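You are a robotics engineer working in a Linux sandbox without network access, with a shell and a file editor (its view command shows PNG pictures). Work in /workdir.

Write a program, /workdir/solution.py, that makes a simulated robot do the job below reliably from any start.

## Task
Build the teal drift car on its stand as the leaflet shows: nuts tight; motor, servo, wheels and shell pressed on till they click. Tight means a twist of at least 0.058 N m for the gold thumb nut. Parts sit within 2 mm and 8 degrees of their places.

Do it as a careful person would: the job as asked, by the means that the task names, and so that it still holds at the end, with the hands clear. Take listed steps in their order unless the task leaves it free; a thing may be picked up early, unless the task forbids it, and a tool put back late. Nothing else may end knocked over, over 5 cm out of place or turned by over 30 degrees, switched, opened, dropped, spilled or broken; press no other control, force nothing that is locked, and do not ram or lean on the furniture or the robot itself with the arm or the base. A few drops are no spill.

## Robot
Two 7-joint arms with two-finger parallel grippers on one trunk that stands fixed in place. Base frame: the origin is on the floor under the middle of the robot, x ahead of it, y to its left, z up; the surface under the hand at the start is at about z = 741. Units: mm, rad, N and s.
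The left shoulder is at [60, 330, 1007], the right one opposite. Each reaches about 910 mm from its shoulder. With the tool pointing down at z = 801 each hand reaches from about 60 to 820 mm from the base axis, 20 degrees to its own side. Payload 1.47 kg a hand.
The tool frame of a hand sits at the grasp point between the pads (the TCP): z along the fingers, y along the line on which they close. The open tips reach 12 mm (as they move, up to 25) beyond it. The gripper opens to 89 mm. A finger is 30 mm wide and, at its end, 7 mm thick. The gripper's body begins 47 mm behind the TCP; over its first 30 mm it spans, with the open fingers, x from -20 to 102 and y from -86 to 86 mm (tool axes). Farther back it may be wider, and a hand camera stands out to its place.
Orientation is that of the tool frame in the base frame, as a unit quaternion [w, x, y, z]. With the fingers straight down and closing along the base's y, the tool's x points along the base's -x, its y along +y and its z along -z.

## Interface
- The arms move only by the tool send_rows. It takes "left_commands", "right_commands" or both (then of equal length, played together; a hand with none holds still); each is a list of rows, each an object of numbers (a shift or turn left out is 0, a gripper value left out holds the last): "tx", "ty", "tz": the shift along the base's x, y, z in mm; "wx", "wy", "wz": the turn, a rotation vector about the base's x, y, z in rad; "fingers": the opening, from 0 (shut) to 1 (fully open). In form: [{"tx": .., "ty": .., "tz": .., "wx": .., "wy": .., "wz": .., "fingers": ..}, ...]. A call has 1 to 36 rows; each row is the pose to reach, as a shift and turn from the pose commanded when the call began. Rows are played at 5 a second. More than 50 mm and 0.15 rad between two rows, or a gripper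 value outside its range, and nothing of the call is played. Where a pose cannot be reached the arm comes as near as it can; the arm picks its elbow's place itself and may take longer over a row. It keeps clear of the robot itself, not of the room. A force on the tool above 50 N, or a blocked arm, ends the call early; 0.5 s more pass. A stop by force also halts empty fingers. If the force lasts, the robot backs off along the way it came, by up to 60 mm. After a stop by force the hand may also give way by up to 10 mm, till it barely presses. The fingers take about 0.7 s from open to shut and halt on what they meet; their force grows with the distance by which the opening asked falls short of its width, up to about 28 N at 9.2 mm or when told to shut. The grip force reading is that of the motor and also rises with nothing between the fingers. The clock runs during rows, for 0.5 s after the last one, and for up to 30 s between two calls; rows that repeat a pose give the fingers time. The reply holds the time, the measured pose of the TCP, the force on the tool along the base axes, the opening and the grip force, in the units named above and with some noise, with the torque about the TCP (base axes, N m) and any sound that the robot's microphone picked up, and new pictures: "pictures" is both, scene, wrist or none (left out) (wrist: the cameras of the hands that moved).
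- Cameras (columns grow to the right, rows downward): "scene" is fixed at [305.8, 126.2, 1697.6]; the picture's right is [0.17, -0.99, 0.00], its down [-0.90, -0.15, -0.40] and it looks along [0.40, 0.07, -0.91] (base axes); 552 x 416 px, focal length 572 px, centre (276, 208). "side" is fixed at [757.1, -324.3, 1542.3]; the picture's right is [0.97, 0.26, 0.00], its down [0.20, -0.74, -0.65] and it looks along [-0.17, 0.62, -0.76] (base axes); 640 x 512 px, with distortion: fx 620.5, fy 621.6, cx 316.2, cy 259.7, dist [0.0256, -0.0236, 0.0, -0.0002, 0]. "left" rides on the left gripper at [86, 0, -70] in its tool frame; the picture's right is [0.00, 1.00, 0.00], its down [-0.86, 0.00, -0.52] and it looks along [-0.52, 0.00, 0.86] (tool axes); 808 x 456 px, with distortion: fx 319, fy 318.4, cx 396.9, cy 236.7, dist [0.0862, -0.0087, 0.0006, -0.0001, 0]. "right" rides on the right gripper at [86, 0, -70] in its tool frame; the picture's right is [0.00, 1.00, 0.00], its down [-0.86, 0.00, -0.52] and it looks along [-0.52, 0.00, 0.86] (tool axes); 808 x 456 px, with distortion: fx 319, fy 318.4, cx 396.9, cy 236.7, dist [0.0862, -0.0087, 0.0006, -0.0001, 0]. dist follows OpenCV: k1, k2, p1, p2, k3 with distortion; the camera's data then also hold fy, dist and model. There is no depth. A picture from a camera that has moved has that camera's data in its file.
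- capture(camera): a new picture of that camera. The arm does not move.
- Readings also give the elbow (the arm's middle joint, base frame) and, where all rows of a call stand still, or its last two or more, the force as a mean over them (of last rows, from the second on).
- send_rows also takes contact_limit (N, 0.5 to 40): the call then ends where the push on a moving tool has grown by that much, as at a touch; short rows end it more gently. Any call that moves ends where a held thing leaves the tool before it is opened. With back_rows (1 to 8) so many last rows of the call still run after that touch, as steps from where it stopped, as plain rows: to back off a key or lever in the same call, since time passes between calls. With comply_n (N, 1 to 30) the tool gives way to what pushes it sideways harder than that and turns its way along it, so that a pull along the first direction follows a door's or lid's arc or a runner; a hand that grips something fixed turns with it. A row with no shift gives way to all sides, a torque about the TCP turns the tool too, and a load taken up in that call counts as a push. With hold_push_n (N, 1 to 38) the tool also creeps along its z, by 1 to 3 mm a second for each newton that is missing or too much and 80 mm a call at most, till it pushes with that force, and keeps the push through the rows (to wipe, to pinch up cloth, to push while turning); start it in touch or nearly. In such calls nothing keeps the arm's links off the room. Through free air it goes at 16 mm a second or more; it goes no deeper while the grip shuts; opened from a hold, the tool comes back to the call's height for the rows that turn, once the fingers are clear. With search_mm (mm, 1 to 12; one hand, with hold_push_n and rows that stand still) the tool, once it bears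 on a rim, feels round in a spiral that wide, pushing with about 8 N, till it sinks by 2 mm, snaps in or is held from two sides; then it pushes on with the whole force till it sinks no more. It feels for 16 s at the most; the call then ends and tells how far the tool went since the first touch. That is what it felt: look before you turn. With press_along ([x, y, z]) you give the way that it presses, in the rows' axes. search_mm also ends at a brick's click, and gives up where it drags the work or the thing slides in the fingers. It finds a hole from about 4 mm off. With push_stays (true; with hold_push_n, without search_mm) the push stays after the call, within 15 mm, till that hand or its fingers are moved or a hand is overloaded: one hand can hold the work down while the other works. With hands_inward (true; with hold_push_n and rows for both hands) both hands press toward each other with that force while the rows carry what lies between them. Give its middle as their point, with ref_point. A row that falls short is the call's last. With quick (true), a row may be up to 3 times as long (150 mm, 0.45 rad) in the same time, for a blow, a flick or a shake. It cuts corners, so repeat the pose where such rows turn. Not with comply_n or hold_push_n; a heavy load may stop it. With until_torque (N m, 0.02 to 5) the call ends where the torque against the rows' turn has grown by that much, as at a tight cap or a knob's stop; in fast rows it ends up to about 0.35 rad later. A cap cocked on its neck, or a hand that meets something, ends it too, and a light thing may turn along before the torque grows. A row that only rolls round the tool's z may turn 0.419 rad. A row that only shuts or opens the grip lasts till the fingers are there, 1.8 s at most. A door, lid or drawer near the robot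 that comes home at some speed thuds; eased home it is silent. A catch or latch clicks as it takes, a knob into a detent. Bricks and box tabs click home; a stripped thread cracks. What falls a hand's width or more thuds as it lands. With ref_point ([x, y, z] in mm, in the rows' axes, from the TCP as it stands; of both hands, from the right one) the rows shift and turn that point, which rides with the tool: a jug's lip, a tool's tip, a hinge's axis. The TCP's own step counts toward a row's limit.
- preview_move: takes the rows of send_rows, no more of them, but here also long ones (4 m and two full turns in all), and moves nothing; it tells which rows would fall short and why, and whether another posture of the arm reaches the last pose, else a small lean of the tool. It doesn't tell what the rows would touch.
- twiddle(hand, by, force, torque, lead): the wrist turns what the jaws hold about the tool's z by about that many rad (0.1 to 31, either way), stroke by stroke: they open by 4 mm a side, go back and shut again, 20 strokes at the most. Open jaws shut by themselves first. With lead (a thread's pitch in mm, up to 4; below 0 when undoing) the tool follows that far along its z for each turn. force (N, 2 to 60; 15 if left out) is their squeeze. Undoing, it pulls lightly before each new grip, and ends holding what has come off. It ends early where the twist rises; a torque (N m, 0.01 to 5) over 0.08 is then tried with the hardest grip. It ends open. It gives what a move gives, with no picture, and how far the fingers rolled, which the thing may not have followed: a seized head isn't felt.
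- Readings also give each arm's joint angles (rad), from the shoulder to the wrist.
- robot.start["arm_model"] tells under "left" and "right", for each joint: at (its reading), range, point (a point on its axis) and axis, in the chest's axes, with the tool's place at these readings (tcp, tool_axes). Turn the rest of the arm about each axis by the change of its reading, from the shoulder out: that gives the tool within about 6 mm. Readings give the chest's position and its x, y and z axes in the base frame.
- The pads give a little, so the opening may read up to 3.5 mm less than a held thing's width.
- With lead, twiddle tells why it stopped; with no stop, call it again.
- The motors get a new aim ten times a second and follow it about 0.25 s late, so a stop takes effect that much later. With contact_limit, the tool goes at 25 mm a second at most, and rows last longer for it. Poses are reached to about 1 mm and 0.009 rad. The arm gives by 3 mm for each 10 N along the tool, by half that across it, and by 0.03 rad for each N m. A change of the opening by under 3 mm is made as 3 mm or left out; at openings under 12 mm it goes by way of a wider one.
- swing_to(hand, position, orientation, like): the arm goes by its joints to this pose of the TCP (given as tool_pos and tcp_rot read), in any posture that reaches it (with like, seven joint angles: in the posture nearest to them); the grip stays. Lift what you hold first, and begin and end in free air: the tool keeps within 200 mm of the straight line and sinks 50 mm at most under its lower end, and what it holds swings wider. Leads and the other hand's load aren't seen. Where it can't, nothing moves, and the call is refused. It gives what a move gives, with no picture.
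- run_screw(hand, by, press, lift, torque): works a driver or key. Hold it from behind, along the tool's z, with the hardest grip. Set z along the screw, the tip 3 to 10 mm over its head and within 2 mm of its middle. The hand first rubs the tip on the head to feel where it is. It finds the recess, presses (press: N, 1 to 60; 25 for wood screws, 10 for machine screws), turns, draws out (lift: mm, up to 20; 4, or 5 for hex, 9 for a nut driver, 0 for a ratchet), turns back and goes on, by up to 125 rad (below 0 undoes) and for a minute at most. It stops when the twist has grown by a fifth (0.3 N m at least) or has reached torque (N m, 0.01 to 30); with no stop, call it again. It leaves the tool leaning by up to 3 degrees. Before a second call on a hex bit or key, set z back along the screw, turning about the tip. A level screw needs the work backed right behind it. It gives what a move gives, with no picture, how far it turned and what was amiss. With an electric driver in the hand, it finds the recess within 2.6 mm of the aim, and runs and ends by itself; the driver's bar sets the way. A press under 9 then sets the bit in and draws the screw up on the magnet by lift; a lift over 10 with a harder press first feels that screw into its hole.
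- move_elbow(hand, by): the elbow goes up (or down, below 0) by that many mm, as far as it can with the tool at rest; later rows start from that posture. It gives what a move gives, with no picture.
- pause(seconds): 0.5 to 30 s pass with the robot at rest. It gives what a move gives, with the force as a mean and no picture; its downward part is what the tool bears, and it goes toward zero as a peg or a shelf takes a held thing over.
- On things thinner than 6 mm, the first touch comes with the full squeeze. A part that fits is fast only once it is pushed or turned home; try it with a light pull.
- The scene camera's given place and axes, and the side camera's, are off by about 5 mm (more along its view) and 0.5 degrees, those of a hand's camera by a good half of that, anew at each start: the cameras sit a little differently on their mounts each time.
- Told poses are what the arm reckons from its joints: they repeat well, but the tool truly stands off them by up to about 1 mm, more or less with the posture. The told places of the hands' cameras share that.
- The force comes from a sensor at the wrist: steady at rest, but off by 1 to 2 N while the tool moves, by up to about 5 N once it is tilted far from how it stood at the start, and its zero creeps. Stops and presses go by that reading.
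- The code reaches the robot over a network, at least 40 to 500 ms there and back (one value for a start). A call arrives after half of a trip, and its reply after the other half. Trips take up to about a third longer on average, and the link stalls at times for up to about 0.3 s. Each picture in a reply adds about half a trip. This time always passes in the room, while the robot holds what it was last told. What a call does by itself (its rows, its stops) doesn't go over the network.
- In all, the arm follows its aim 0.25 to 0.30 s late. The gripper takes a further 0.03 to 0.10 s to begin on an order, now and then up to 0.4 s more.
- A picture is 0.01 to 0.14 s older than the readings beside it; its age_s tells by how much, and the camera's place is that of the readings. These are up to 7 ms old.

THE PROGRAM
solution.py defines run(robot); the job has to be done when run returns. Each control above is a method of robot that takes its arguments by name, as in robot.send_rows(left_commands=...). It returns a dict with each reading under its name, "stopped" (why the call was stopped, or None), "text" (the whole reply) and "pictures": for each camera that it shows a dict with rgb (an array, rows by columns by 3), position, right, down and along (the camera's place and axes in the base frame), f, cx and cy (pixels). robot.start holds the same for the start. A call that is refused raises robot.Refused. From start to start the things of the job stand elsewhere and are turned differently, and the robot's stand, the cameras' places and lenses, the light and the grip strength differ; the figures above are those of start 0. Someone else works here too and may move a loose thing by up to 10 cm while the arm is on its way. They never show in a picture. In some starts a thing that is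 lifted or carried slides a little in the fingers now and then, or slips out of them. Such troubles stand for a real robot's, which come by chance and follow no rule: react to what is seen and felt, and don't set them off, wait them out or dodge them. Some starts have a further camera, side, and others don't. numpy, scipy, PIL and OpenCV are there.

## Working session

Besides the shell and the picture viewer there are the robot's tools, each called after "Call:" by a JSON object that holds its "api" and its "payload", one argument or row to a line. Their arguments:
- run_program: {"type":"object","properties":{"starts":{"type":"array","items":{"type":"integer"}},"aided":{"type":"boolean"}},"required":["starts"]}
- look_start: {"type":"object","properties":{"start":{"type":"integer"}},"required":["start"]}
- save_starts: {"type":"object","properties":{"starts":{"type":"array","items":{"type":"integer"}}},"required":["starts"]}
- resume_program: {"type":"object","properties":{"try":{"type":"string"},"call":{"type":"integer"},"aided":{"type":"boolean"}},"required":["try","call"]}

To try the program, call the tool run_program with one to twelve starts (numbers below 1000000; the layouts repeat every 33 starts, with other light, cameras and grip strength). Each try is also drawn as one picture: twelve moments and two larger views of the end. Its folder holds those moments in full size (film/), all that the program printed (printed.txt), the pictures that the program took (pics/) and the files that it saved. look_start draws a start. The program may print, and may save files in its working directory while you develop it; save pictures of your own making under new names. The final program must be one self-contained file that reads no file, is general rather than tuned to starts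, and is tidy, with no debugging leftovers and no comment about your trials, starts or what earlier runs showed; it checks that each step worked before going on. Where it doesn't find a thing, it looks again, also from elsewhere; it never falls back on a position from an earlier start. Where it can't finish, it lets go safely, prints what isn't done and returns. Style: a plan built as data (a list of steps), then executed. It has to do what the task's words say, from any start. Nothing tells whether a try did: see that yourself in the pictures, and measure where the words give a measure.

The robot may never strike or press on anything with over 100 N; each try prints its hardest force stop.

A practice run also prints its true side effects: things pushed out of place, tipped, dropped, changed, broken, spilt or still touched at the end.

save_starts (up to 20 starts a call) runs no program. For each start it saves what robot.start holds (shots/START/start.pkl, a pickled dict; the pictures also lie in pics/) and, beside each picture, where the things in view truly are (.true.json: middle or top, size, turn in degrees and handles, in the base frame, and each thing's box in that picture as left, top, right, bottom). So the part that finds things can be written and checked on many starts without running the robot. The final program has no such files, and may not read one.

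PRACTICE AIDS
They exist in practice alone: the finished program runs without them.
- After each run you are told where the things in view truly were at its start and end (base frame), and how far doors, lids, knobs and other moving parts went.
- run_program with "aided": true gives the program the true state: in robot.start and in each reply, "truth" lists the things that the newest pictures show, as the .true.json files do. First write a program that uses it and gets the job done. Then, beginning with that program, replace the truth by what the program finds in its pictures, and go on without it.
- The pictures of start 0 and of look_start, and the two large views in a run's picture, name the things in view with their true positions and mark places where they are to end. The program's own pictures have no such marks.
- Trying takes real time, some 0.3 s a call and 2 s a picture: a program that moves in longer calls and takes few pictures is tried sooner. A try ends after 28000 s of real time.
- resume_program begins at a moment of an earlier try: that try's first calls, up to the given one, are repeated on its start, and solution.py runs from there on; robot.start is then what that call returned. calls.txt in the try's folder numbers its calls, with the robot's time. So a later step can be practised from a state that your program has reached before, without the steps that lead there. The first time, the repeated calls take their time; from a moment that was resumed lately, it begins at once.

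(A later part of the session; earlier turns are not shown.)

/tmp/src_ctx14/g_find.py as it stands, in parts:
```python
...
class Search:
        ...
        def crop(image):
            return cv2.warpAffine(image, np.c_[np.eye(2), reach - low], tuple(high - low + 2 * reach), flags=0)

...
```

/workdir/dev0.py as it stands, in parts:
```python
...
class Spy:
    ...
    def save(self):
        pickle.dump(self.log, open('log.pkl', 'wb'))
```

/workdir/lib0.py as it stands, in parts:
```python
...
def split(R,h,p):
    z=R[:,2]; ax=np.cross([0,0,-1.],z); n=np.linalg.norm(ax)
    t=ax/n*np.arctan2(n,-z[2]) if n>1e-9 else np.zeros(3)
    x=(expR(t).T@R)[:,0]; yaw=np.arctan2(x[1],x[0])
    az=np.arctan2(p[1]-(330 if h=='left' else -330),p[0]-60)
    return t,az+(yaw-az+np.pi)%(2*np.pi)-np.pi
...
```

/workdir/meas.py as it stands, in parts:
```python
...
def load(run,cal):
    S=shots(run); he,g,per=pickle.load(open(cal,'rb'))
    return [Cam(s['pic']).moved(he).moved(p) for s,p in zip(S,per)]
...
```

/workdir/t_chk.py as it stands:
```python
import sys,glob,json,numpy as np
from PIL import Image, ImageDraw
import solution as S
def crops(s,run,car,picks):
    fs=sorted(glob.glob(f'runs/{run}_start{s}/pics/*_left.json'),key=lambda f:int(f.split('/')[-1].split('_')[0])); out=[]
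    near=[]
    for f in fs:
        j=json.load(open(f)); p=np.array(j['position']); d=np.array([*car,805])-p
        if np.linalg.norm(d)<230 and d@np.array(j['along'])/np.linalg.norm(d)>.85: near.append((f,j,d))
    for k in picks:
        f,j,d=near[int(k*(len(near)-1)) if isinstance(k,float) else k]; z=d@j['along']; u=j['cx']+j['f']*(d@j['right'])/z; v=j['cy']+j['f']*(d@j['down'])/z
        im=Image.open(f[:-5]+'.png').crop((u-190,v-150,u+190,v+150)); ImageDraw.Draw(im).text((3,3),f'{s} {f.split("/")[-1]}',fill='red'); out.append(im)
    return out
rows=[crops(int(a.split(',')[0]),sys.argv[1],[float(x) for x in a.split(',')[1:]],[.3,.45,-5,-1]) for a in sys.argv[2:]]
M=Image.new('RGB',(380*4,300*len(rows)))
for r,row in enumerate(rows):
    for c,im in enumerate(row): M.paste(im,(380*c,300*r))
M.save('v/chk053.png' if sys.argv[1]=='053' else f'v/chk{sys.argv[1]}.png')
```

View /workdir/v/chk053.png

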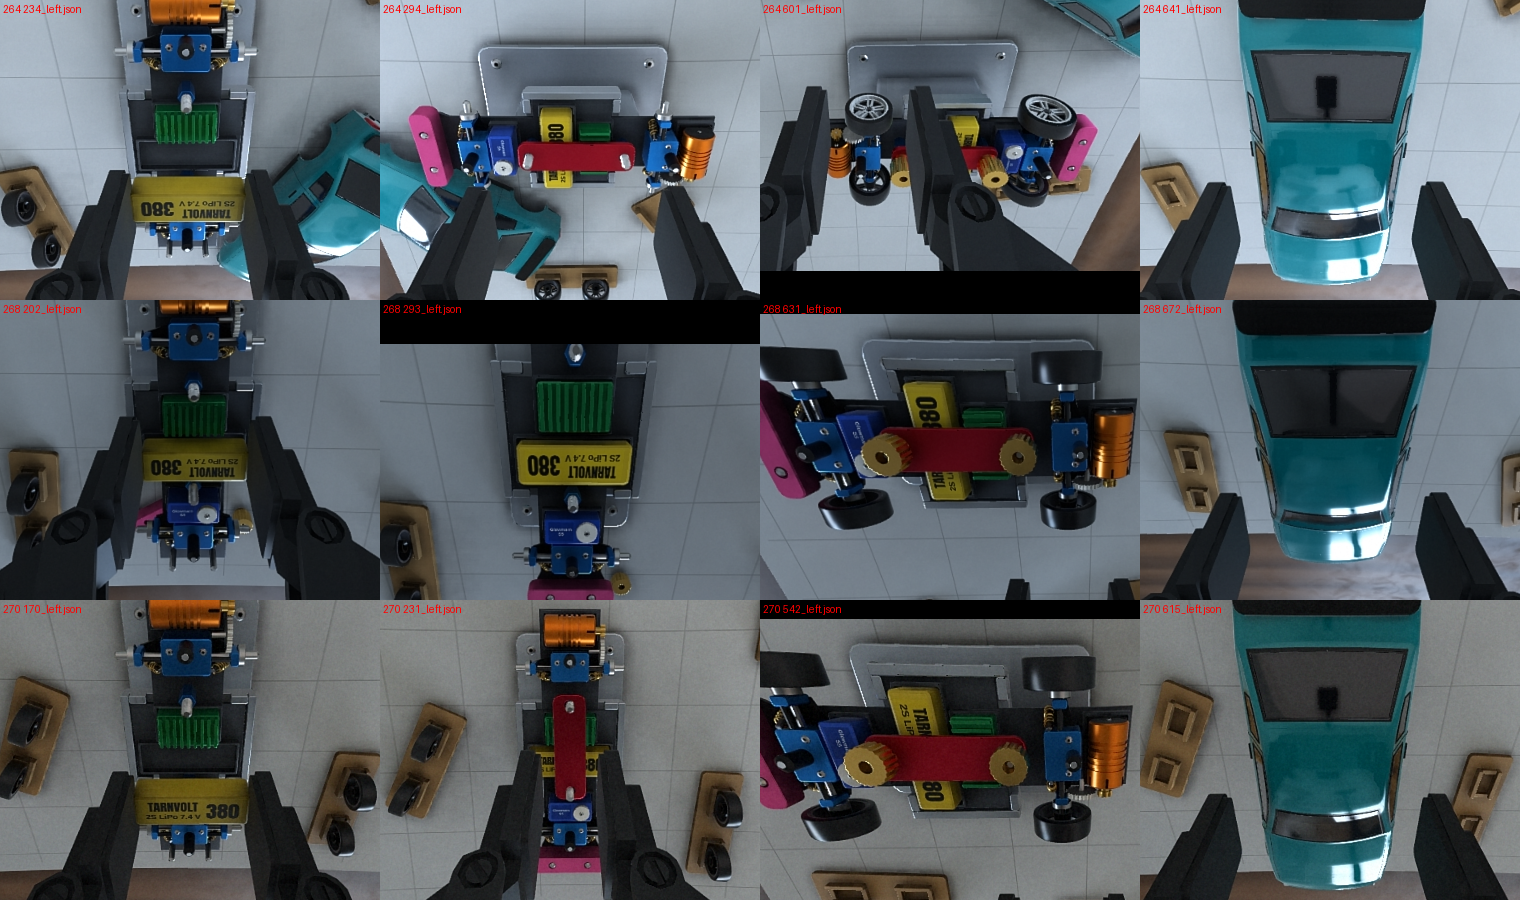

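Call:
{"api": "run_program", "payload": {
  "starts": [271,272,273,274,275,276,277,278]
}}

```text
start 271: the program ran to its end; ended at 1211 s after 505 calls; force stops 0; side effects: none; picture: runs/054_start271/film.png
truly, at the start (base frame, mm): green speed controller middle [707.0, 221.0, 747.0], turned 103.0 degrees; yellow battery middle [545.0, 136.0, 747.0], turned 45.0 degrees; pink foam bumper middle [570.0, 402.0, 747.0], turned 81.0 degrees; red top deck middle [744.0, 43.0, 754.0], turned -111.0 degrees; orange kit motor middle [634.0, 239.0, 750.0], turned -113.0 degrees; blue steering servo middle [669.0, 372.0, 749.0], turned 93.0 degrees; gold thumb nut middle [711.0, 365.0, 748.0], turned -169.0 degrees; gold thumb nut middle [461.0, 45.0, 746.0], turned 47.0 degrees; white-spoked kit wheel middle [627.0, 317.0, 758.0], turned -23.0 degrees; white-spoked kit wheel middle [668.0, 300.0, 758.0], turned -23.0 degrees; white-spoked kit wheel middle [624.0, 20.0, 758.0], turned -171.0 degrees; white-spoked kit wheel middle [667.0, 28.0, 758.0], turned -171.0 degrees; teal body shell middle [544.0, -121.0, 764.0], turned 131.0 degrees
truly, at the end (base frame, mm): green speed controller middle [668.0, 125.0, 804.0], turned 90.0 degrees; yellow battery middle [650.0, 125.0, 804.0], turned -90.0 degrees; pink foam bumper middle [588.0, 125.0, 804.0], turned -89.0 degrees; red top deck middle [660.0, 125.0, 812.0], turned -89.0 degrees; orange kit motor middle [718.0, 124.0, 807.0], turned -89.0 degrees; blue steering servo middle [623.0, 125.0, 806.0], turned -90.0 degrees; gold thumb nut middle [683.0, 125.0, 819.0], turned 45.0 degrees; gold thumb nut middle [636.0, 125.0, 819.0], turned -164.0 degrees; white-spoked kit wheel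 middle [609.0, 151.0, 806.0], turned 1.0 degrees; white-spoked kit wheel middle [700.0, 152.0, 806.0], turned -180.0 degrees; white-spoked kit wheel middle [701.0, 99.0, 806.0], turned 1.0 degrees; white-spoked kit wheel middle [610.0, 99.0, 806.0], turned -180.0 degrees; teal body shell middle [654.0, 125.0, 823.0], turned -90.0 degrees; kit chassis middle [655.0, 125.0, 810.0], turned -90.0 degrees; wheel rack middle [648.0, 308.0, 746.0], turned -113.0 degrees; green start lamp middle [540.0, -340.0, 755.0], turned -81.0 degrees

start 272: the program ran to its end; ended at 1227 s after 605 calls; force stops 0; side effects: none; picture: runs/054_start272/film.png
truly, at the start (base frame, mm): green speed controller middle [567.0, 163.0, 747.0], turned -148.0 degrees; yellow battery middle [751.0, 316.0, 747.0], turned 40.0 degrees; pink foam bumper middle [617.0, 64.0, 747.0], turned -83.0 degrees; red top deck middle [691.0, 35.0, 754.0], turned -108.0 degrees; orange kit motor middle [760.0, 240.0, 750.0], turned 171.0 degrees; blue steering servo middle [435.0, 181.0, 747.0], turned 35.0 degrees; gold thumb nut middle [426.0, -23.0, 746.0], turned -61.0 degrees; gold thumb nut middle [743.0, 129.0, 748.0], turned -8.0 degrees; white-spoked kit wheel middle [611.0, 244.0, 758.0], turned 2.0 degrees; white-spoked kit wheel middle [655.0, 246.0, 758.0], turned 2.0 degrees; white-spoked kit wheel middle [653.0, -62.0, 758.0], turned -175.0 degrees; white-spoked kit wheel middle [697.0, -58.0, 758.0], turned -175.0 degrees; teal body shell middle [624.0, -196.0, 764.0], turned -136.0 degrees; green start lamp middle [540.0, -340.0, 755.0], turned -81.0 degrees; red start lamp middle [608.0, -310.0, 755.0], turned -84.0 degrees; wheel rack middle [675.0,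 -60.0, 746.0], turned -85.0 degrees
truly, at the end (base frame, mm): green speed controller middle [669.0, 125.0, 804.0], turned 91.0 degrees; yellow battery middle [650.0, 125.0, 804.0], turned -90.0 degrees; pink foam bumper middle [588.0, 125.0, 804.0], turned -90.0 degrees; red top deck middle [660.0, 125.0, 812.0], turned 90.0 degrees; orange kit motor middle [718.0, 124.0, 807.0], turned -89.0 degrees; blue steering servo middle [624.0, 125.0, 806.0], turned -89.0 degrees; gold thumb nut middle [637.0, 125.0, 819.0], turned -66.0 degrees; gold thumb nut middle [683.0, 126.0, 819.0], turned -178.0 degrees; white-spoked kit wheel middle [609.0, 151.0, 806.0], turned 1.0 degrees; white-spoked kit wheel middle [700.0, 152.0, 806.0], turned 1.0 degrees; white-spoked kit wheel middle [610.0, 99.0, 806.0], turned 1.0 degrees; white-spoked kit wheel middle [701.0, 100.0, 806.0], turned 1.0 degrees; teal body shell middle [654.0, 125.0, 823.0], turned -90.0 degrees; wheel rack middle [632.0, 245.0, 746.0], turned -88.0 degrees; blue gantry beam middle [552.0, -575.0, 755.0], turned -90.0 degrees; kit chassis middle [656.0, 125.0, 810.0], turned -89.0 degrees
press the servo in: the part slipped out of the fingers
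tighten the rear nut: the part slipped out of the fingers

start 273: the program ran to its end; ended at 1043 s after 501 calls; force stops 0; side effects: none; picture: runs/054_start273/film.png
truly, at the start (base frame, mm): green speed controller middle [702.0, 273.0, 747.0], turned 139.0 degrees; yellow battery middle [499.0, 123.0, 747.0], turned -172.0 degrees; pink foam bumper middle [636.0, 335.0, 747.0], turned -65.0 degrees; red top deck middle [761.0, -12.0, 754.0], turned -64.0 degrees; orange kit motor middle [627.0, 402.0, 750.0], turned -14.0 degrees; blue steering servo middle [564.0, 247.0, 749.0], turned -1.0 degrees; gold thumb nut middle [465.0, 87.0, 746.0], turned 121.0 degrees; gold thumb nut middle [772.0, 61.0, 748.0], turned 174.0 degrees; white-spoked kit wheel middle [626.0, 185.0, 758.0], turned 4.0 degrees; white-spoked kit wheel middle [670.0, 187.0, 758.0], turned 4.0 degrees; white-spoked kit wheel middle [547.0, 29.0, 758.0], turned -171.0 degrees; white-spoked kit wheel middle [590.0, 36.0, 758.0], turned -171.0 degrees; teal body shell middle [669.0, -159.0, 764.0], turned -155.0 degrees; kit chassis middle [655.0, 125.0, 810.0], turned -90.0 degrees; wheel rack middle [647.0, 186.0, 746.0], turned -86.0 degrees; wheel rack middle [568.0, 32.0, 746.0], turned -81.0 degrees
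truly, at the end (base frame, mm): green speed controller middle [669.0, 125.0, 804.0], turned -90.0 degrees; yellow battery middle [650.0, 125.0, 804.0], turned 90.0 degrees; pink foam bumper middle [588.0, 125.0, 804.0], turned -90.0 degrees; red top deck middle [660.0, 125.0, 812.0], turned -90.0 degrees; orange kit motor middle [718.0, 123.0, 807.0], turned -89.0 degrees; blue steering servo middle [624.0, 125.0, 806.0], turned -90.0 degrees; gold thumb nut middle [637.0, 125.0, 819.0], turned -50.0 degrees; gold thumb nut middle [683.0, 125.0, 819.0], turned -179.0 degrees; white-spoked kit wheel middle [610.0, 151.0, 806.0], turned 180.0 degrees; white-spoked kit wheel middle [701.0, 151.0, 806.0], turned -180.0 degrees; white-spoked kit wheel middle [610.0, 99.0, 806.0], turned -180.0 degrees; white-spoked kit wheel middle [701.0, 99.0, 806.0], turned -180.0 degrees; teal body shell middle [654.0, 125.0, 823.0], turned -90.0 degrees; kit chassis middle [656.0, 125.0, 810.0], turned -90.0 degrees; wheel rack middle [648.0, 186.0, 746.0], turned -86.0 degrees; wheel rack middle [568.0, 32.0, 746.0], turned -81.0 degrees

start 274: the program ran to its end; ended at 2306 s after 1101 calls; force stops 0; side effects: none; picture: runs/054_start274/film.png
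truly, at the start (base frame, mm): green speed controller middle [742.0, 143.0, 747.0], turned 83.0 degrees; yellow battery middle [631.0, 383.0, 747.0], turned 174.0 degrees; pink foam bumper middle [726.0, 45.0, 747.0], turned 87.0 degrees; red top deck middle [761.0, -9.0, 754.0], turned -98.0 degrees; orange kit motor middle [432.0, 151.0, 748.0], turned 176.0 degrees; blue steering servo middle [558.0, 120.0, 749.0], turned 171.0 degrees; gold thumb nut middle [755.0, 105.0, 748.0], turned -89.0 degrees; gold thumb nut middle [622.0, -30.0, 748.0], turned 162.0 degrees; white-spoked kit wheel middle [548.0, 277.0, 758.0], turned -14.0 degrees; white-spoked kit wheel middle [591.0, 266.0, 758.0], turned -14.0 degrees; white-spoked kit wheel middle [626.0, 21.0, 758.0], turned -168.0 degrees; white-spoked kit wheel middle [669.0, 30.0, 758.0], turned -168.0 degrees; teal body shell middle [584.0, -143.0, 764.0], turned 95.0 degrees; green start lamp middle [540.0, -340.0, 755.0], turned -81.0 degrees; red start lamp middle [608.0, -310.0, 755.0], turned -84.0 degrees; yellow start lamp middle [593.0, -375.0, 755.0], turned -95.0 degrees
truly, at the end (base frame, mm): green speed controller middle [668.0, 126.0, 804.0], turned 89.0 degrees; yellow battery middle [650.0, 126.0, 804.0], turned -91.0 degrees; pink foam bumper middle [588.0, 126.0, 804.0], turned 89.0 degrees; red top deck middle [659.0, 125.0, 812.0], turned -92.0 degrees; orange kit motor middle [718.0, 122.0, 807.0], turned -91.0 degrees; blue steering servo middle [623.0, 126.0, 806.0], turned -91.0 degrees; gold thumb nut middle [683.0, 125.0, 819.0], turned -94.0 degrees; gold thumb nut middle [636.0, 126.0, 819.0], turned -141.0 degrees; white-spoked kit wheel middle [610.0, 152.0, 806.0], turned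 179.0 degrees; white-spoked kit wheel middle [733.0, 472.0, 753.0], turned 23.0 degrees; white-spoked kit wheel middle [609.0, 100.0, 806.0], turned 179.0 degrees; white-spoked kit wheel middle [701.0, 151.0, 806.0], turned -1.0 degrees; teal body shell middle [584.0, -143.0, 764.0], turned 95.0 degrees; wheel rack middle [571.0, 271.0, 746.0], turned -105.0 degrees; blue gantry beam middle [552.0, -575.0, 755.0], turned -90.0 degrees; kit chassis middle [655.0, 125.0, 810.0], turned -91.0 degrees
press the front right wheel on: the part slipped out of the fingers
press the rear left wheel on: no wheel is in sight
press the rear left wheel on: no wheel is in sight
press the rear left wheel on: no wheel is in sight
press the rear left wheel on: no wheel is in sight
press the rear left wheel on: no wheel is in sight
press the rear left wheel on: no wheel is in sight
press the rear left wheel on: no wheel is in sight
press the rear left wheel on: no wheel is in sight
not done: press the rear left wheel on
not done: press the shell on

start 275: the program ran to its end; ended at 1181 s after 586 calls; force stops 0; side effects: none; picture: runs/054_start275/film.png
truly, at the start (base frame, mm): green speed controller middle [758.0, 61.0, 747.0], turned -21.0 degrees; yellow battery middle [600.0, 371.0, 747.0], turned -100.0 degrees; pink foam bumper middle [479.0, 281.0, 746.0], turned 136.0 degrees; red top deck middle [783.0, 9.0, 754.0], turned -129.0 degrees; orange kit motor middle [780.0, -96.0, 750.0], turned -135.0 degrees; blue steering servo middle [611.0, 209.0, 749.0], turned 164.0 degrees; gold thumb nut middle [461.0, -6.0, 746.0], turned -99.0 degrees; gold thumb nut middle [721.0, -175.0, 748.0], turned 172.0 degrees; white-spoked kit wheel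 middle [578.0, 307.0, 758.0], turned -27.0 degrees; white-spoked kit wheel middle [617.0, 288.0, 758.0], turned -27.0 degrees; white-spoked kit wheel middle [586.0, 66.0, 758.0], turned 147.0 degrees; white-spoked kit wheel middle [623.0, 42.0, 758.0], turned 147.0 degrees; teal body shell middle [615.0, -95.0, 764.0], turned -3.0 degrees; wheel rack middle [597.0, 298.0, 746.0], turned -117.0 degrees; kit chassis middle [655.0, 125.0, 810.0], turned -90.0 degrees; wheel rack middle [604.0, 55.0, 746.0], turned -123.0 degrees
truly, at the end (base frame, mm): green speed controller middle [669.0, 125.0, 804.0], turned 91.0 degrees; yellow battery middle [650.0, 125.0, 804.0], turned 91.0 degrees; pink foam bumper middle [588.0, 124.0, 804.0], turned -89.0 degrees; red top deck middle [659.0, 125.0, 812.0], turned -88.0 degrees; orange kit motor middle [718.0, 124.0, 807.0], turned -89.0 degrees; blue steering servo middle [623.0, 125.0, 806.0], turned -89.0 degrees; gold thumb nut middle [636.0, 125.0, 819.0], turned -107.0 degrees; gold thumb nut middle [683.0, 126.0, 819.0], turned 152.0 degrees; white-spoked kit wheel middle [610.0, 98.0, 806.0], turned -179.0 degrees; white-spoked kit wheel middle [701.0, 100.0, 806.0], turned 1.0 degrees; white-spoked kit wheel middle [700.0, 152.0, 806.0], turned -179.0 degrees; white-spoked kit wheel middle [609.0, 151.0, 806.0], turned 1.0 degrees; teal body shell middle [654.0, 125.0, 823.0], turned -90.0 degrees; wheel rack middle [598.0, 297.0, 746.0], turned -117.0 degrees; blue gantry beam middle [552.0, -575.0, 755.0], turned -90.0 degrees; kit chassis middle [655.0, 125.0, 810.0], turned -89.0 degrees
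set the bumper on its pins: the part slipped out of the fingers

start 276: the program ran to its end; ended at 1288 s after 608 calls; force stops 0; side effects: none; picture: runs/054_start276/film.png
truly, at the start (base frame, mm): green speed controller middle [573.0, 151.0, 747.0], turned -146.0 degrees; yellow battery middle [629.0, 184.0, 747.0], turned 46.0 degrees; pink foam bumper middle [680.0, 387.0, 747.0], turned 61.0 degrees; red top deck middle [800.0, 91.0, 754.0], turned -85.0 degrees; orange kit motor middle [851.0, -15.0, 750.0], turned -91.0 degrees; blue steering servo middle [854.0, 232.0, 749.0], turned 88.0 degrees; gold thumb nut middle [803.0, 311.0, 748.0], turned 109.0 degrees; gold thumb nut middle [736.0, 273.0, 748.0], turned -131.0 degrees; white-spoked kit wheel middle [605.0, 332.0, 758.0], turned 3.0 degrees; white-spoked kit wheel middle [649.0, 334.0, 758.0], turned 3.0 degrees; white-spoked kit wheel middle [633.0, 123.0, 758.0], turned 153.0 degrees; white-spoked kit wheel middle [672.0, 103.0, 758.0], turned 153.0 degrees; teal body shell middle [678.0, -98.0, 764.0], turned 58.0 degrees; wheel rack middle [627.0, 333.0, 746.0], turned -87.0 degrees; kit chassis middle [705.0, 225.0, 810.0], turned -90.0 degrees; green start lamp middle [590.0, -240.0, 755.0], turned -81.0 degrees
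truly, at the end (base frame, mm): green speed controller middle [718.0, 225.0, 804.0], turned 90.0 degrees; yellow battery middle [700.0, 225.0, 804.0], turned 90.0 degrees; pink foam bumper middle [638.0, 225.0, 804.0], turned 90.0 degrees; red top deck middle [710.0, 225.0, 812.0], turned -90.0 degrees; orange kit motor middle [768.0, 223.0, 807.0], turned -90.0 degrees; blue steering servo middle [674.0, 225.0, 806.0], turned -90.0 degrees; white-spoked kit wheel middle [660.0, 251.0, 806.0], turned 0.0 degrees; white-spoked kit wheel middle [751.0, 251.0, 806.0], turned 180.0 degrees; white-spoked kit wheel middle [751.0, 199.0, 806.0], turned 0.0 degrees; white-spoked kit wheel middle [660.0, 199.0, 806.0], turned 180.0 degrees; teal body shell middle [704.0, 225.0, 823.0], turned -90.0 degrees; wheel rack middle [628.0, 333.0, 746.0], turned -87.0 degrees; blue gantry beam middle [602.0, -475.0, 755.0], turned -90.0 degrees; kit chassis middle [706.0, 225.0, 810.0], turned -90.0 degrees; wheel rack middle [653.0, 112.0, 746.0], turned -117.0 degrees
press the servo in: the part slipped out of the fingers
set the battery in: the part slipped out of the fingers

start 277: the program ran to its end; ended at 1168 s after 580 calls; force stops 0; side effects: none; picture: runs/054_start277/film.png
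truly, at the start (base frame, mm): green speed controller middle [712.0, 328.0, 747.0], turned -93.0 degrees; yellow battery middle [719.0, 387.0, 747.0], turned 95.0 degrees; pink foam bumper middle [788.0, 212.0, 747.0], turned 34.0 degrees; red top deck middle [695.0, -3.0, 754.0], turned -86.0 degrees; orange kit motor middle [778.0, 125.0, 750.0], turned -47.0 degrees; blue steering servo middle [801.0, 276.0, 749.0], turned -127.0 degrees; gold thumb nut middle [820.0, 128.0, 748.0], turned 144.0 degrees; gold thumb nut middle [555.0, -3.0, 748.0], turned 117.0 degrees; white-spoked kit wheel middle [684.0, 234.0, 758.0], turned -30.0 degrees; white-spoked kit wheel middle [722.0, 212.0, 758.0], turned -30.0 degrees; white-spoked kit wheel middle [686.0, 68.0, 758.0], turned 167.0 degrees; white-spoked kit wheel middle [729.0, 58.0, 758.0], turned 167.0 degrees; teal body shell middle [709.0, -125.0, 764.0], turned -39.0 degrees; kit chassis middle [656.0, 125.0, 810.0], turned -90.0 degrees; wheel rack middle [702.0, 223.0, 746.0], turned -120.0 degrees; green start lamp middle [540.0, -340.0, 755.0], turned -81.0 degrees
truly, at the end (base frame, mm): green speed controller middle [669.0, 125.0, 804.0], turned -89.0 degrees; yellow battery middle [650.0, 125.0, 804.0], turned 90.0 degrees; pink foam bumper middle [588.0, 124.0, 804.0], turned -90.0 degrees; red top deck middle [660.0, 125.0, 812.0], turned 91.0 degrees; orange kit motor middle [718.0, 123.0, 807.0], turned -89.0 degrees; blue steering servo middle [624.0, 125.0, 806.0], turned -89.0 degrees; gold thumb nut middle [683.0, 125.0, 819.0], turned 141.0 degrees; gold thumb nut middle [637.0, 125.0, 819.0], turned 51.0 degrees; white-spoked kit wheel middle [700.0, 152.0, 806.0], turned 1.0 degrees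; white-spoked kit wheel middle [609.0, 151.0, 806.0], turned 1.0 degrees; white-spoked kit wheel middle [610.0, 98.0, 806.0], turned 2.0 degrees; white-spoked kit wheel middle [701.0, 99.0, 806.0], turned -180.0 degrees; teal body shell middle [654.0, 125.0, 823.0], turned -90.0 degrees; kit chassis middle [656.0, 125.0, 810.0], turned -89.0 degrees; green start lamp middle [540.0, -340.0, 755.0], turned -81.0 degrees; wheel rack middle [704.0, 222.0, 746.0], turned -120.0 degrees
set the battery in: the battery is not where it was

start 278: the program ran to its end; ended at 1172 s after 548 calls; force stops 0; side effects: none; picture: runs/054_start278/film.png
truly, at the start (base frame, mm): green speed controller middle [713.0, 78.0, 747.0], turned 17.0 degrees; yellow battery middle [669.0, -9.0, 747.0], turned -107.0 degrees; pink foam bumper middle [491.0, 303.0, 747.0], turned -118.0 degrees; red top deck middle [774.0, 22.0, 754.0], turned -99.0 degrees; orange kit motor middle [725.0, 340.0, 750.0], turned 5.0 degrees; blue steering servo middle [800.0, 99.0, 749.0], turned 104.0 degrees; gold thumb nut middle [777.0, 217.0, 748.0], turned 124.0 degrees; gold thumb nut middle [677.0, -98.0, 748.0], turned -75.0 degrees; white-spoked kit wheel middle [575.0, 261.0, 758.0], turned -17.0 degrees; white-spoked kit wheel middle [617.0, 248.0, 758.0], turned -17.0 degrees; white-spoked kit wheel middle [537.0, 26.0, 758.0], turned -169.0 degrees; white-spoked kit wheel middle [580.0, 34.0, 758.0], turned -169.0 degrees; teal body shell middle [756.0, -134.0, 764.0], turned 19.0 degrees; wheel rack middle [596.0, 255.0, 746.0], turned -107.0 degrees; kit chassis middle [655.0, 125.0, 810.0], turned -90.0 degrees; wheel rack middle [558.0, 30.0, 746.0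], turned -79.0 degrees
truly, at the end (base frame, mm): green speed controller middle [668.0, 125.0, 804.0], turned 90.0 degrees; yellow battery middle [650.0, 125.0, 804.0], turned -90.0 degrees; pink foam bumper middle [587.0, 125.0, 804.0], turned -89.0 degrees; red top deck middle [659.0, 125.0, 812.0], turned -90.0 degrees; orange kit motor middle [718.0, 123.0, 807.0], turned -90.0 degrees; blue steering servo middle [623.0, 125.0, 806.0], turned -90.0 degrees; gold thumb nut middle [636.0, 125.0, 819.0], turned -44.0 degrees; gold thumb nut middle [683.0, 125.0, 819.0], turned -58.0 degrees; white-spoked kit wheel middle [609.0, 151.0, 806.0], turned 0.0 degrees; white-spoked kit wheel middle [700.0, 151.0, 806.0], turned 0.0 degrees; white-spoked kit wheel middle [700.0, 99.0, 806.0], turned 0.0 degrees; white-spoked kit wheel middle [609.0, 99.0, 806.0], turned 1.0 degrees; teal body shell middle [654.0, 125.0, 823.0], turned -90.0 degrees; wheel rack middle [596.0, 255.0, 746.0], turned -107.0 degrees; kit chassis middle [655.0, 125.0, 810.0], turned -90.0 degrees; wheel rack middle [558.0, 30.0, 746.0], turned -79.0 degrees
```

```bash
cd /workdir; python3 t_chk.py 054 276,705,225 272,655,125; cat > t_274.py <<'E'
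import glob,json,numpy as np
from PIL import Image, ImageDraw
P=np.array([733,472,753.]); out=[]
for f in sorted(glob.glob('runs/054_start274/pics/*.json'),key=lambda f:int(f.split('/')[-1].split('_')[0])):
    j=json.load(open(f)); n=int(f.split('/')[-1].split('_')[0])
    if 'position' not in j or n<400: continue
    d=P-j['position']; z=d@j['along']
    if z<=0: continue
    u=j['cx']+j['f']*(d@j['right'])/z; v=j['cy']+j['f']*(d@j['down'])/z
    if 20<u<790 and 10<v<446: out.append((f,u,v,np.linalg.norm(d)))
print(len(out)); seen=[]; ims=[]
for f,u,v,r in out:
    if any(abs(u-a)+abs(v-b)<6 for a,b in seen): continue
    seen.append((u,v)); im=Image.open(f[:-5]+'.png').crop((u-60,v-50,u+60,v+50)).resize((240,200)); ImageDraw.Draw(im).text((3,3),f'{f.split("/")[-1]} r{r:.0f} {u:.0f},{v:.0f}',fill='red'); ims.append(im)
ims=ims[-24:]
M=Image.new('RGB',(240*6,200*((len(ims)+5)//6)))
for k,im in enumerate(ims): M.paste(im,(240*(k%6),200*(k//6)))
M.save('v/w274.png')
E
python3 t_274.py
```

```text
57
```

View /workdir/v/chk054.png

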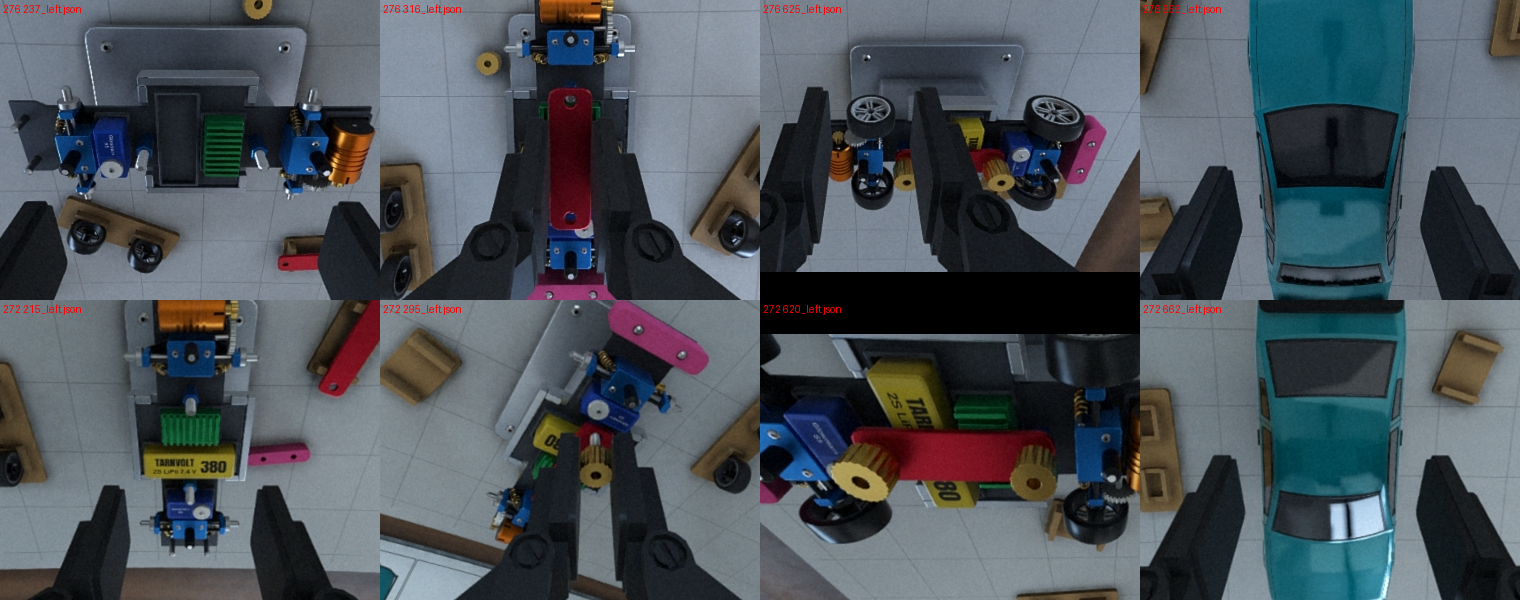

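View /workdir/v/w274.png

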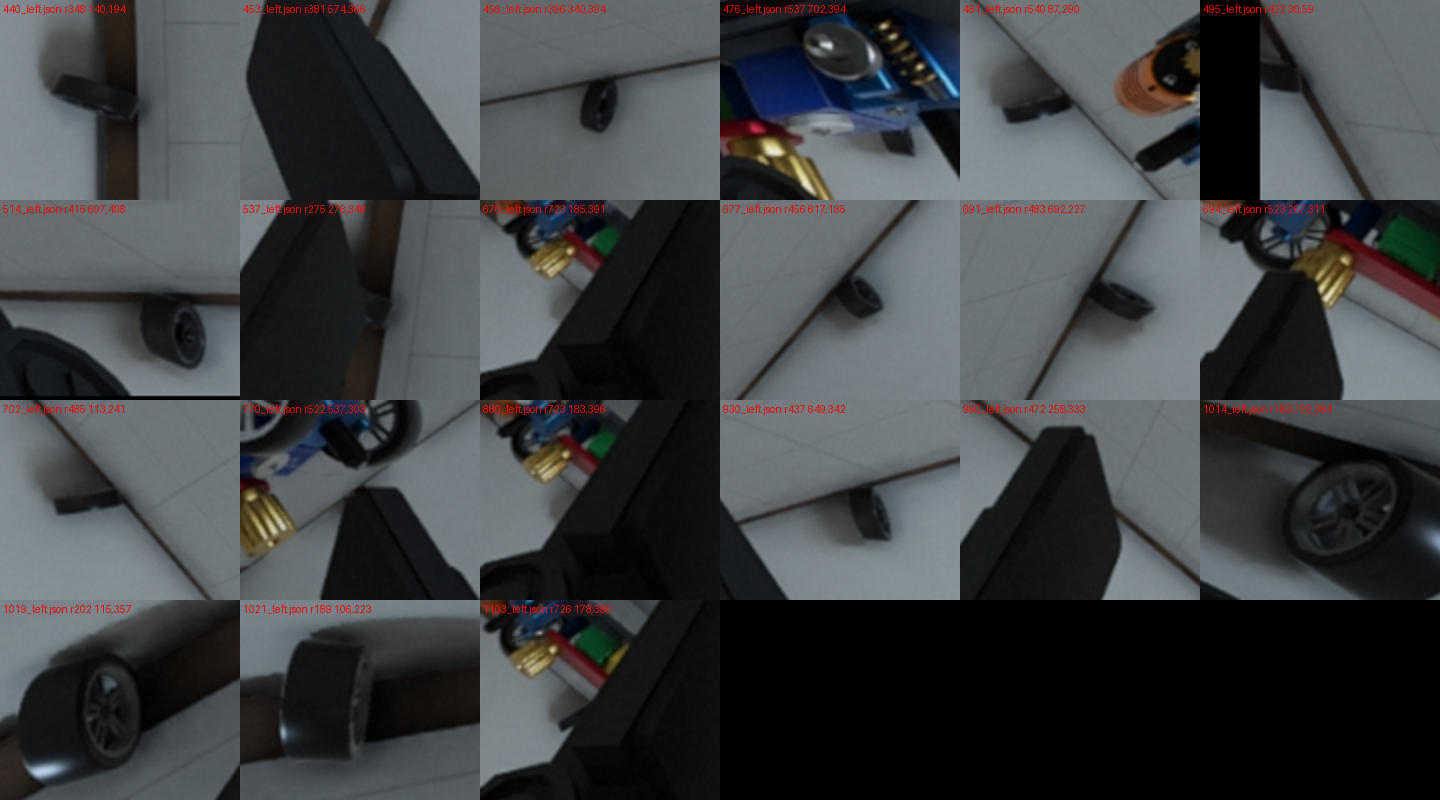

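```bash
cd /workdir; cat src/g_find.py
```

```text
# ---------------------------------------------------------------- finding things

LEAST_EVIDENCE, GOOD_EVIDENCE, SURE_EVIDENCE = 0.2, 0.35, 0.42
MIRRORING = {'gold'}
TELLING = 5  # how much more a small piece of another colour counts: it tells which way round a part lies


def sampled(image, pixels):
    pixels = pixels.astype(np.float32)
    return cv2.remap(image, pixels[..., 0], pixels[..., 1], cv2.INTER_LINEAR)


def find_car(views, around, reach, step):
    """The chassis as a dark cross with two blue blocks on it, within reach of a place."""
    def grid(xs, ys, z):
        return [(x, y, z) for x in xs for y in ys]

    blocks = grid((-50, -41, 42, 50), (-6, 0, 6), 14.9)
    plate = grid((-68, -58, -32, -8, 12, 34, 62), (-10, 10), FLOOR) + grid((-8, 12), (-19, 19), FLOOR)
    beside = grid((-80, 80), (-10, 10), 0) + grid((-62, 66), (-25, 25), 0)
    places = np.array(grid(*[np.arange(-reach, reach, step)] * 2, 0)) + around
    scores = sum(sign * sampled(view.match(colour), view.project(places[:, None] + points)).mean(1) for view in views
                 for sign, colour, points in ((2, 'azure', blocks), (1, 'black', plate), (-1, 'black', beside)))
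    return fit_edges(views, CHASSIS.shape, pose(places[scores.argmax()]), (3, 3, 1, 0.5, 0.5, 3))


def fill(image, pixels, value):
    cv2.fillConvexPoly(image, cv2.convexHull(np.round(16 * pixels).astype(np.int32)), value, shift=4)


def outlines(view, shape, frame):
    """Each solid of a shape with its corners in the picture, the farthest first."""
    corners = apply(frame, shape.corners)
    stops = np.cumsum([solid.ends.size // 3 for solid in shape.solids])[:-1]
    parts = zip(shape.solids, np.split(corners, stops), np.split(view.project(corners), stops))
    return sorted(parts, key=lambda part: -np.linalg.norm(part[1].mean(0) - view.eye))


class Search:
    """Looks for one kind of part by its colours. What known things cover above that level, or in the same colour,
    counts for nothing."""

    def __init__(self, kind, views, screens, level):
        self.kind, self.views, self.screens, self.open = kind, views, screens, {}
        colours = {solid.colour for solid in kind.shape.solids} | {patch.within for patch in kind.shape.patches}
        self.labels = {colour: 2 + k for k, colour in enumerate(sorted(colours & {*PAINTS, 'black'}))}
        for view in views:
            self.open[view] = np.ones(view.size[::-1], np.float32)
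            for screen in view.screens + screens:
                for solid, corners, pixels in outlines(view, *screen):
                    if corners[:, 2].max() > level or solid.colour == kind.colour:
                        fill(self.open[view], pixels, 0)

    def evidence(self, view, frame, reach=0):
        """For each shift of up to `reach` px: the pixels for the part less those against it, and how many show."""
        parts = outlines(view, self.kind.shape, frame)
        pixels = np.vstack([part[2] for part in parts])
        low, high = np.floor(pixels.min(0)).astype(int) - 4, np.ceil(pixels.max(0)).astype(int) + 5
        labels = np.zeros((high - low)[::-1], np.uint8)
        for solid, _, pixels in parts:
            fill(labels, pixels - low, self.labels.get(solid.colour, 1))
        for patch in self.kind.shape.patches:
            if patch.normal @ (apply(inv(frame), view.eye) - patch.outline[0]) > 0:
                fill(labels, view.project(apply(frame, patch.outline)) - low, self.labels.get(patch.within, 1))
        rim = (cv2.dilate(labels, np.ones((7, 7))) > 0) & (labels == 0)

        def crop(image):
            return cv2.warpAffine(image, np.c_[np.eye(2), reach - low], tuple(high - low + 2 * reach), flags=0)

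        def summed(values, mask):
            return cv2.matchTemplate(shown * values, mask.astype(np.float32), cv2.TM_CCORR)

        shown = crop(self.open[view])
        total = 0
        for colour, label in self.labels.items():
            match = crop(view.match(colour))
            weight = 1 if colour in (self.kind.colour, 'black') else TELLING
            total += weight * summed(match if colour in MIRRORING else 1.5 * match - 0.5, labels == label)
        return total - summed(crop(view.match(self.kind.colour)), rim), summed(1, labels > 1)

    def score(self, frame):
        """The evidence of all views in square mm, and as a share of what should show."""
        middle, sums = apply(frame, self.kind.middle), np.zeros(2)
        for view in self.views:
            if (abs(view.project(middle) / view.size - 0.5) < 0.52).all():
                sums += np.ravel(self.evidence(view, frame)) / view.scale(middle) ** 2
        return sums[0], sums[0] / (sums[1] + 0.15 * self.kind.area)

    def blobs(self, level):
        """Patches of the part's colour, the largest first: their view and their middle on that level."""
        found = []
        for view in self.views:
            mask = cv2.morphologyEx((view.match(self.kind.colour) * self.open[view] > 0.5).astype(np.uint8),
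                                    cv2.MORPH_OPEN, np.ones((2, 2)))
            mask = cv2.morphologyEx(mask, cv2.MORPH_CLOSE, np.ones((4, 4)))
            _, _, stats, centres = cv2.connectedComponentsWithStats(mask)
            places = view.on_level(centres, level)
            shares = stats[:, 4] / view.scale(places) ** 2 / self.kind.area
            found += [(share, view, place) for share, place in zip(shares[1:], places[1:])
                      if min(0.2, 300 / self.kind.area) < share < 3]
        return [blob[1:] for blob in sorted(found, key=lambda blob: -min(blob[0], 1 / blob[0]))]

    def guesses(self, view, frames, count=4):
        """The likeliest of these poses in one view, each moved on its level to where it fits best."""
        found = []
        for frame in frames:
            middle = apply(frame, self.kind.middle)
            reach = int(0.35 * self.kind.size * view.scale(middle))
            _, best, _, at = cv2.minMaxLoc(self.evidence(view, frame, reach)[0])
            place = view.on_level(view.project(middle) + at - reach, middle[2])[0]
            found.append((best, shifted(frame, place - middle)))
        return self.unlike([frame for _, frame in sorted(found, key=lambda guess: -guess[0])], count)

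    def placed(self, place, turns, reach, views, floor):
        """The part in each of these turns, moved within reach of a place to where it fits the views; best first."""
        offsets = np.array(list(itertools.product(np.linspace(-reach, reach, 17), repeat=3)))
        shifts = [np.round(view.project(place + offsets) - view.project(place)).astype(int) for view in views]
        found = []
        for turn in turns:
            frame = pose(place - turn @ self.kind.middle, turn)
            total = -100 * np.maximum(floor - 1 - apply(frame, self.kind.shape.corners)[:, 2].min() - offsets[:, 2], 0)
            for view, shift in zip(views, shifts):
                far = abs(shift).max()
                pixels = self.evidence(view, frame, far)[0][shift[:, 1] + far, shift[:, 0] + far]
                total += pixels / view.scale(place) ** 2
            found.append((total.max(), shifted(frame, offsets[total.argmax()])))
        return [frame for _, frame in sorted(found, key=lambda guess: -guess[0])]

    def unlike(self, frames, count):
        """The first of these poses that are turned differently from one another."""
        chosen = []
        for frame in frames:
            if len(chosen) < count and all(self.kind.apart(frame, other)[1] > 0.6 for other in chosen):
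                chosen.append(frame)
        return chosen


def settle(room, kind, views, frame, screens, far, lying=True):
    """Refines the pose of a thing on the table, up to about `far` mm; over the mat's edge it may lie aslant."""
    middle = apply(frame, kind.middle)
    level = lying and not -kind.size / 2 < room.mat_margin(middle) < 3
    spread = freedoms(frame, (far, far, 0.2, 0.3, 0.3, 3 * far) if level else (far, far, 1, 4, 4, 3 * far))
    reach = far * max(view.scale(middle) for view in views if view.shows(middle)[0] or view is views[-1])
    return fit_edges(views, kind.shape, frame, spread, screens, np.geomspace(max(reach, 2.5), 1.5, 4))[0]


def evidence(kind, views, frame, screens=()):
    """The share of a part's colours that shows where it would be in that pose."""
    return Search(kind, views, list(screens), apply(frame, kind.middle)[2]).score(frame)[1]


def spokes_side(views, frame, screens):
    """Above zero where the white spokes of a wheel are on the side that its z points to; the other face is dark."""
    rings, total = np.vstack([circle(0 * Z, radius, 2, 24) for radius in (2, 4, 6, 8)]), 0
    for view in views:
        facing = unit(apply(inv(frame), view.eye))[2]
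        points = apply(frame, np.c_[rings, np.full(len(rings), 4.25 * np.sign(facing))])
        if abs(facing) > 0.2 and view.shows(points, screens).all():
            total += facing * np.clip(sampled(view.hsv()[2], view.project(points)[None]).mean() - 0.31, -0.12, 0.12)
    return total


def pattern_side(kind, views, frame, screens):
    """The same for the fins or the print on top of a part whose bottom is plain."""
    half, total = np.ptp(kind.shape.corners, axis=0) / 2, 0
    x, y = np.meshgrid(np.arange(-0.75 * half[0], 0.75 * half[0], 0.3), np.linspace(-0.5, 0.5, 5) * half[1])
    for view, side in itertools.product(views, (1, -1)):
        face = np.stack([x, y, 0 * x + half[2] * (1 + side)], -1)
        facing, points = side * unit(apply(inv(frame), view.eye) - face.mean((0, 1)))[2], apply(frame, face)
        shown = view.shows(points.reshape(-1, 3), screens).reshape(x.shape)
        if facing > 0.25 and shown.mean() > 0.4:
            values = sampled(view.hsv()[2], view.project(points))
            contrast = abs(values - cv2.blur(values, (11, 1)))[shown].mean() / values[shown].mean()
            total += side * facing * np.clip(np.log(contrast / 0.022 + 1e-6), -1, 1)
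    return total


def find_in_rack(room, rack, views):
    """The wheels that stand in a rack."""
    screens = room.screens(rack)
    frames = [rack.frame @ pose((x, 0, 16.45), X * np.pi / 2) for x in both(22.1)]
    frames = [frame for frame in frames if evidence(WHEEL, views, frame, screens) > LEAST_EVIDENCE]
    sides = np.array([spokes_side(views, frame, screens) for frame in frames])
    return [Thing(WHEEL, frame @ (UPRIGHT if side + 0.3 * sides.sum() > 0 else OVER), list(views), rack)
            for frame, side in zip(frames, sides)]


def find_lying(room, kind, views, count):
    """Up to that many things of a kind that lie on the table the right way up, the surest first."""
    if count <= 0:
        return []
    screens, rests = room.screens(), [rest for rest in kind.rests if rest[2, 2] > 0.9 or rest is kind.rests[0]]
    level = room.level + kind.middle[2] - kind.shape.corners[:, 2].min() + max(rest[2, 3] for rest in rests)
    search, found = Search(kind, views, screens, level), []

    def known(place, things):
        return any(np.linalg.norm((place - thing.middle)[:2]) < 0.5 * kind.size for thing in things)

    for view, place in search.blobs(level):
        if not room.holds(place) or known(place, [thing for share, thing in found if share > GOOD_EVIDENCE]):
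            continue
        place[2] = room.surface(place)
        options = []
        for rest in rests:
            yaws = np.arange(0, 360 / kind.spins if abs(rest[2, 2]) > 0.9 else 360, 15) * DEG
            options += search.guesses(view, [laid(kind, rest, place, yaw) for yaw in yaws], 2)
        scored = sorted(((*search.score(frame), frame) for frame in options), key=lambda option: -option[0])
        if scored[0][1] > LEAST_EVIDENCE / 2:
            options = [settle(room, kind, views, frame, screens, 2.5) for _, _, frame in scored[:3]]
            frame = max(options, key=lambda frame: search.score(frame)[0] * (1 + 0.05 * (frame[2, 2] > 0.9)))
            found.append((search.score(frame)[1], Thing(kind, frame, list(views))))
    chosen = []
    for share, thing in sorted(found, key=lambda pair: -pair[0]):
        if share > GOOD_EVIDENCE and not known(thing.middle, chosen):
            chosen.append(thing)
    return chosen[:count]


def orientations(kind, step):
    """Turns, that many degrees apart, over all the ways in which a part can lie and that differ in outline."""
    tilts = np.arange(0, 181 if kind.spins == 1 or kind is NUT else 91, step) * DEG
    return [rot(Z * yaw) @ rot(X * tilt) @ rot(Z * spin * DEG) for tilt in tilts
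            for yaw in np.linspace(0, 2 * np.pi, max(round(360 / step * np.sin(tilt)), 1), endpoint=False)
            for spin in np.arange(0, 360 / kind.spins, step)]


def suspects(room, kind, views):
    """Places on the table or on the car where a lost part may lie, the likeliest first."""
    found, chosen = [], []
    for level in (room.level + 8, room.car[2, 3] + 8, room.car[2, 3] + 20):
        search, tried = Search(kind, views, room.screens(), level), []
        for _, place in search.blobs(level):
            there = room.holds(place) if level < room.car[2, 3] else (abs(place - room.car[:3, 3]) < (85, 40, 99)).all()
            seen = [view for view in views if view.shows(place)[0]]
            if there and len(tried) < 12 and all(np.linalg.norm(place - other) > 12 for other in tried):
                tried.append(place)
                frame = search.placed(place, orientations(kind, 45), 8, seen, room.surface(place))[0]
                found.append((search.score(frame)[1], apply(frame, kind.middle)))
    for share, place in sorted(found, key=lambda pair: -pair[0]):
        if share > LEAST_EVIDENCE / 2 and all(np.linalg.norm(place - other) > kind.size for other in chosen):
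            chosen.append(place)
            note('   suspect', share, place)  # DEV
    return chosen


def find_fallen(room, kind, views, place):
    """The part that lies in any way near a place, from close views all round, and the evidence for it."""
    screens = room.screens()
    search, options = Search(kind, views, screens, place[2] + 3), []
    steps, floor = (0, -0.2, 0.2), room.level - 2
    nearby = np.array([rot(way) for way in itertools.product(steps, steps, steps if kind.spins < 3 else (0,))])
    for frame in search.unlike(search.placed(place, orientations(kind, 30), max(12, 0.3 * kind.size), views, floor), 5):
        frame = search.placed(apply(frame, kind.middle), frame[:3, :3] @ nearby, 4, views, floor)[0]
        for start in [frame] + [kind.turned_over(frame)] * (kind is NUT):
            frame, edges = fit_edges(views, kind.shape, start, (1.5, 1.5, 1.5, 8, 8, 8), screens, (4, 3, 2, 1.5))
            options.append((search.score(frame)[0] * (1 + 0.3 * edges), frame))
    frame = max(options, key=lambda option: option[0])[1]
    if (spokes_side(views, frame, screens) if kind is WHEEL else
            pattern_side(kind, views, frame, screens) if kind in (CONTROLLER, BATTERY) else 0) < 0:
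        frame = fit_edges(views, kind.shape, kind.turned_over(frame), (1, 1, 1, 4, 4, 4), screens, (3, 2, 1.5))[0]
    thing = Thing(kind, frame, list(views))
    flat = laid_flat(room, thing)
    distance, angle = kind.apart(frame, flat)
    if distance < 3 and angle < 12 * DEG:
        flat = settle(room, kind, views, flat, screens, 1.5)
        thing.frame = flat if search.score(flat)[0] > 0.93 * search.score(frame)[0] else frame
    return thing, search.score(thing.frame)[1]
```

```bash
cd /workdir; cmp solution.py /tmp/final_053.py && cmp solution.py runs/054_start278/solution.py && cmp solution.py runs/053_start264/solution.py && echo same; grep -nE 'DEV|open\(|pickle|truth|np\.load|imread|note\(|keep\(' solution.py; head -22 solution.py; grep -nE '#' solution.py | grep -v -- '-----' | head -20; grep -c 'slipped' runs/05[34]_*/printed.txt | grep -v ':0'; grep -l 'blocked\|stopped' runs/05[34]_*/printed.txt
```

```text
same
"""Builds the teal drift car on its stand, in the order of the leaflet.

Lengths are mm and angles rad; poses are 4x4 matrices in the base frame unless said otherwise.
The car's frame has x from the bumper to the motor, z up and its origin under the chassis plate.
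"""
import heapq
import itertools
import re
from contextlib import suppress
from dataclasses import dataclass, field, replace
from functools import lru_cache

import cv2
import numpy as np
from scipy.spatial.transform import Rotation

X, Y, Z = np.eye(3)
DEG = np.pi / 180


class Trouble(Exception):
    """A step did not go as planned."""
216:PAINTS = {  # hue in degrees and how far it may stray, the least saturation, the least brightness beside the mat's
919:PINCH = 2  # how far the finger tips aim into the mat to pinch up something thin
1459:TELLING = 5  # how much more a small piece of another colour counts: it tells which way round a part lies
runs/053_start264/printed.txt:1
runs/054_start272/printed.txt:2
runs/054_start274/printed.txt:1
runs/054_start275/printed.txt:1
runs/054_start276/printed.txt:2
```

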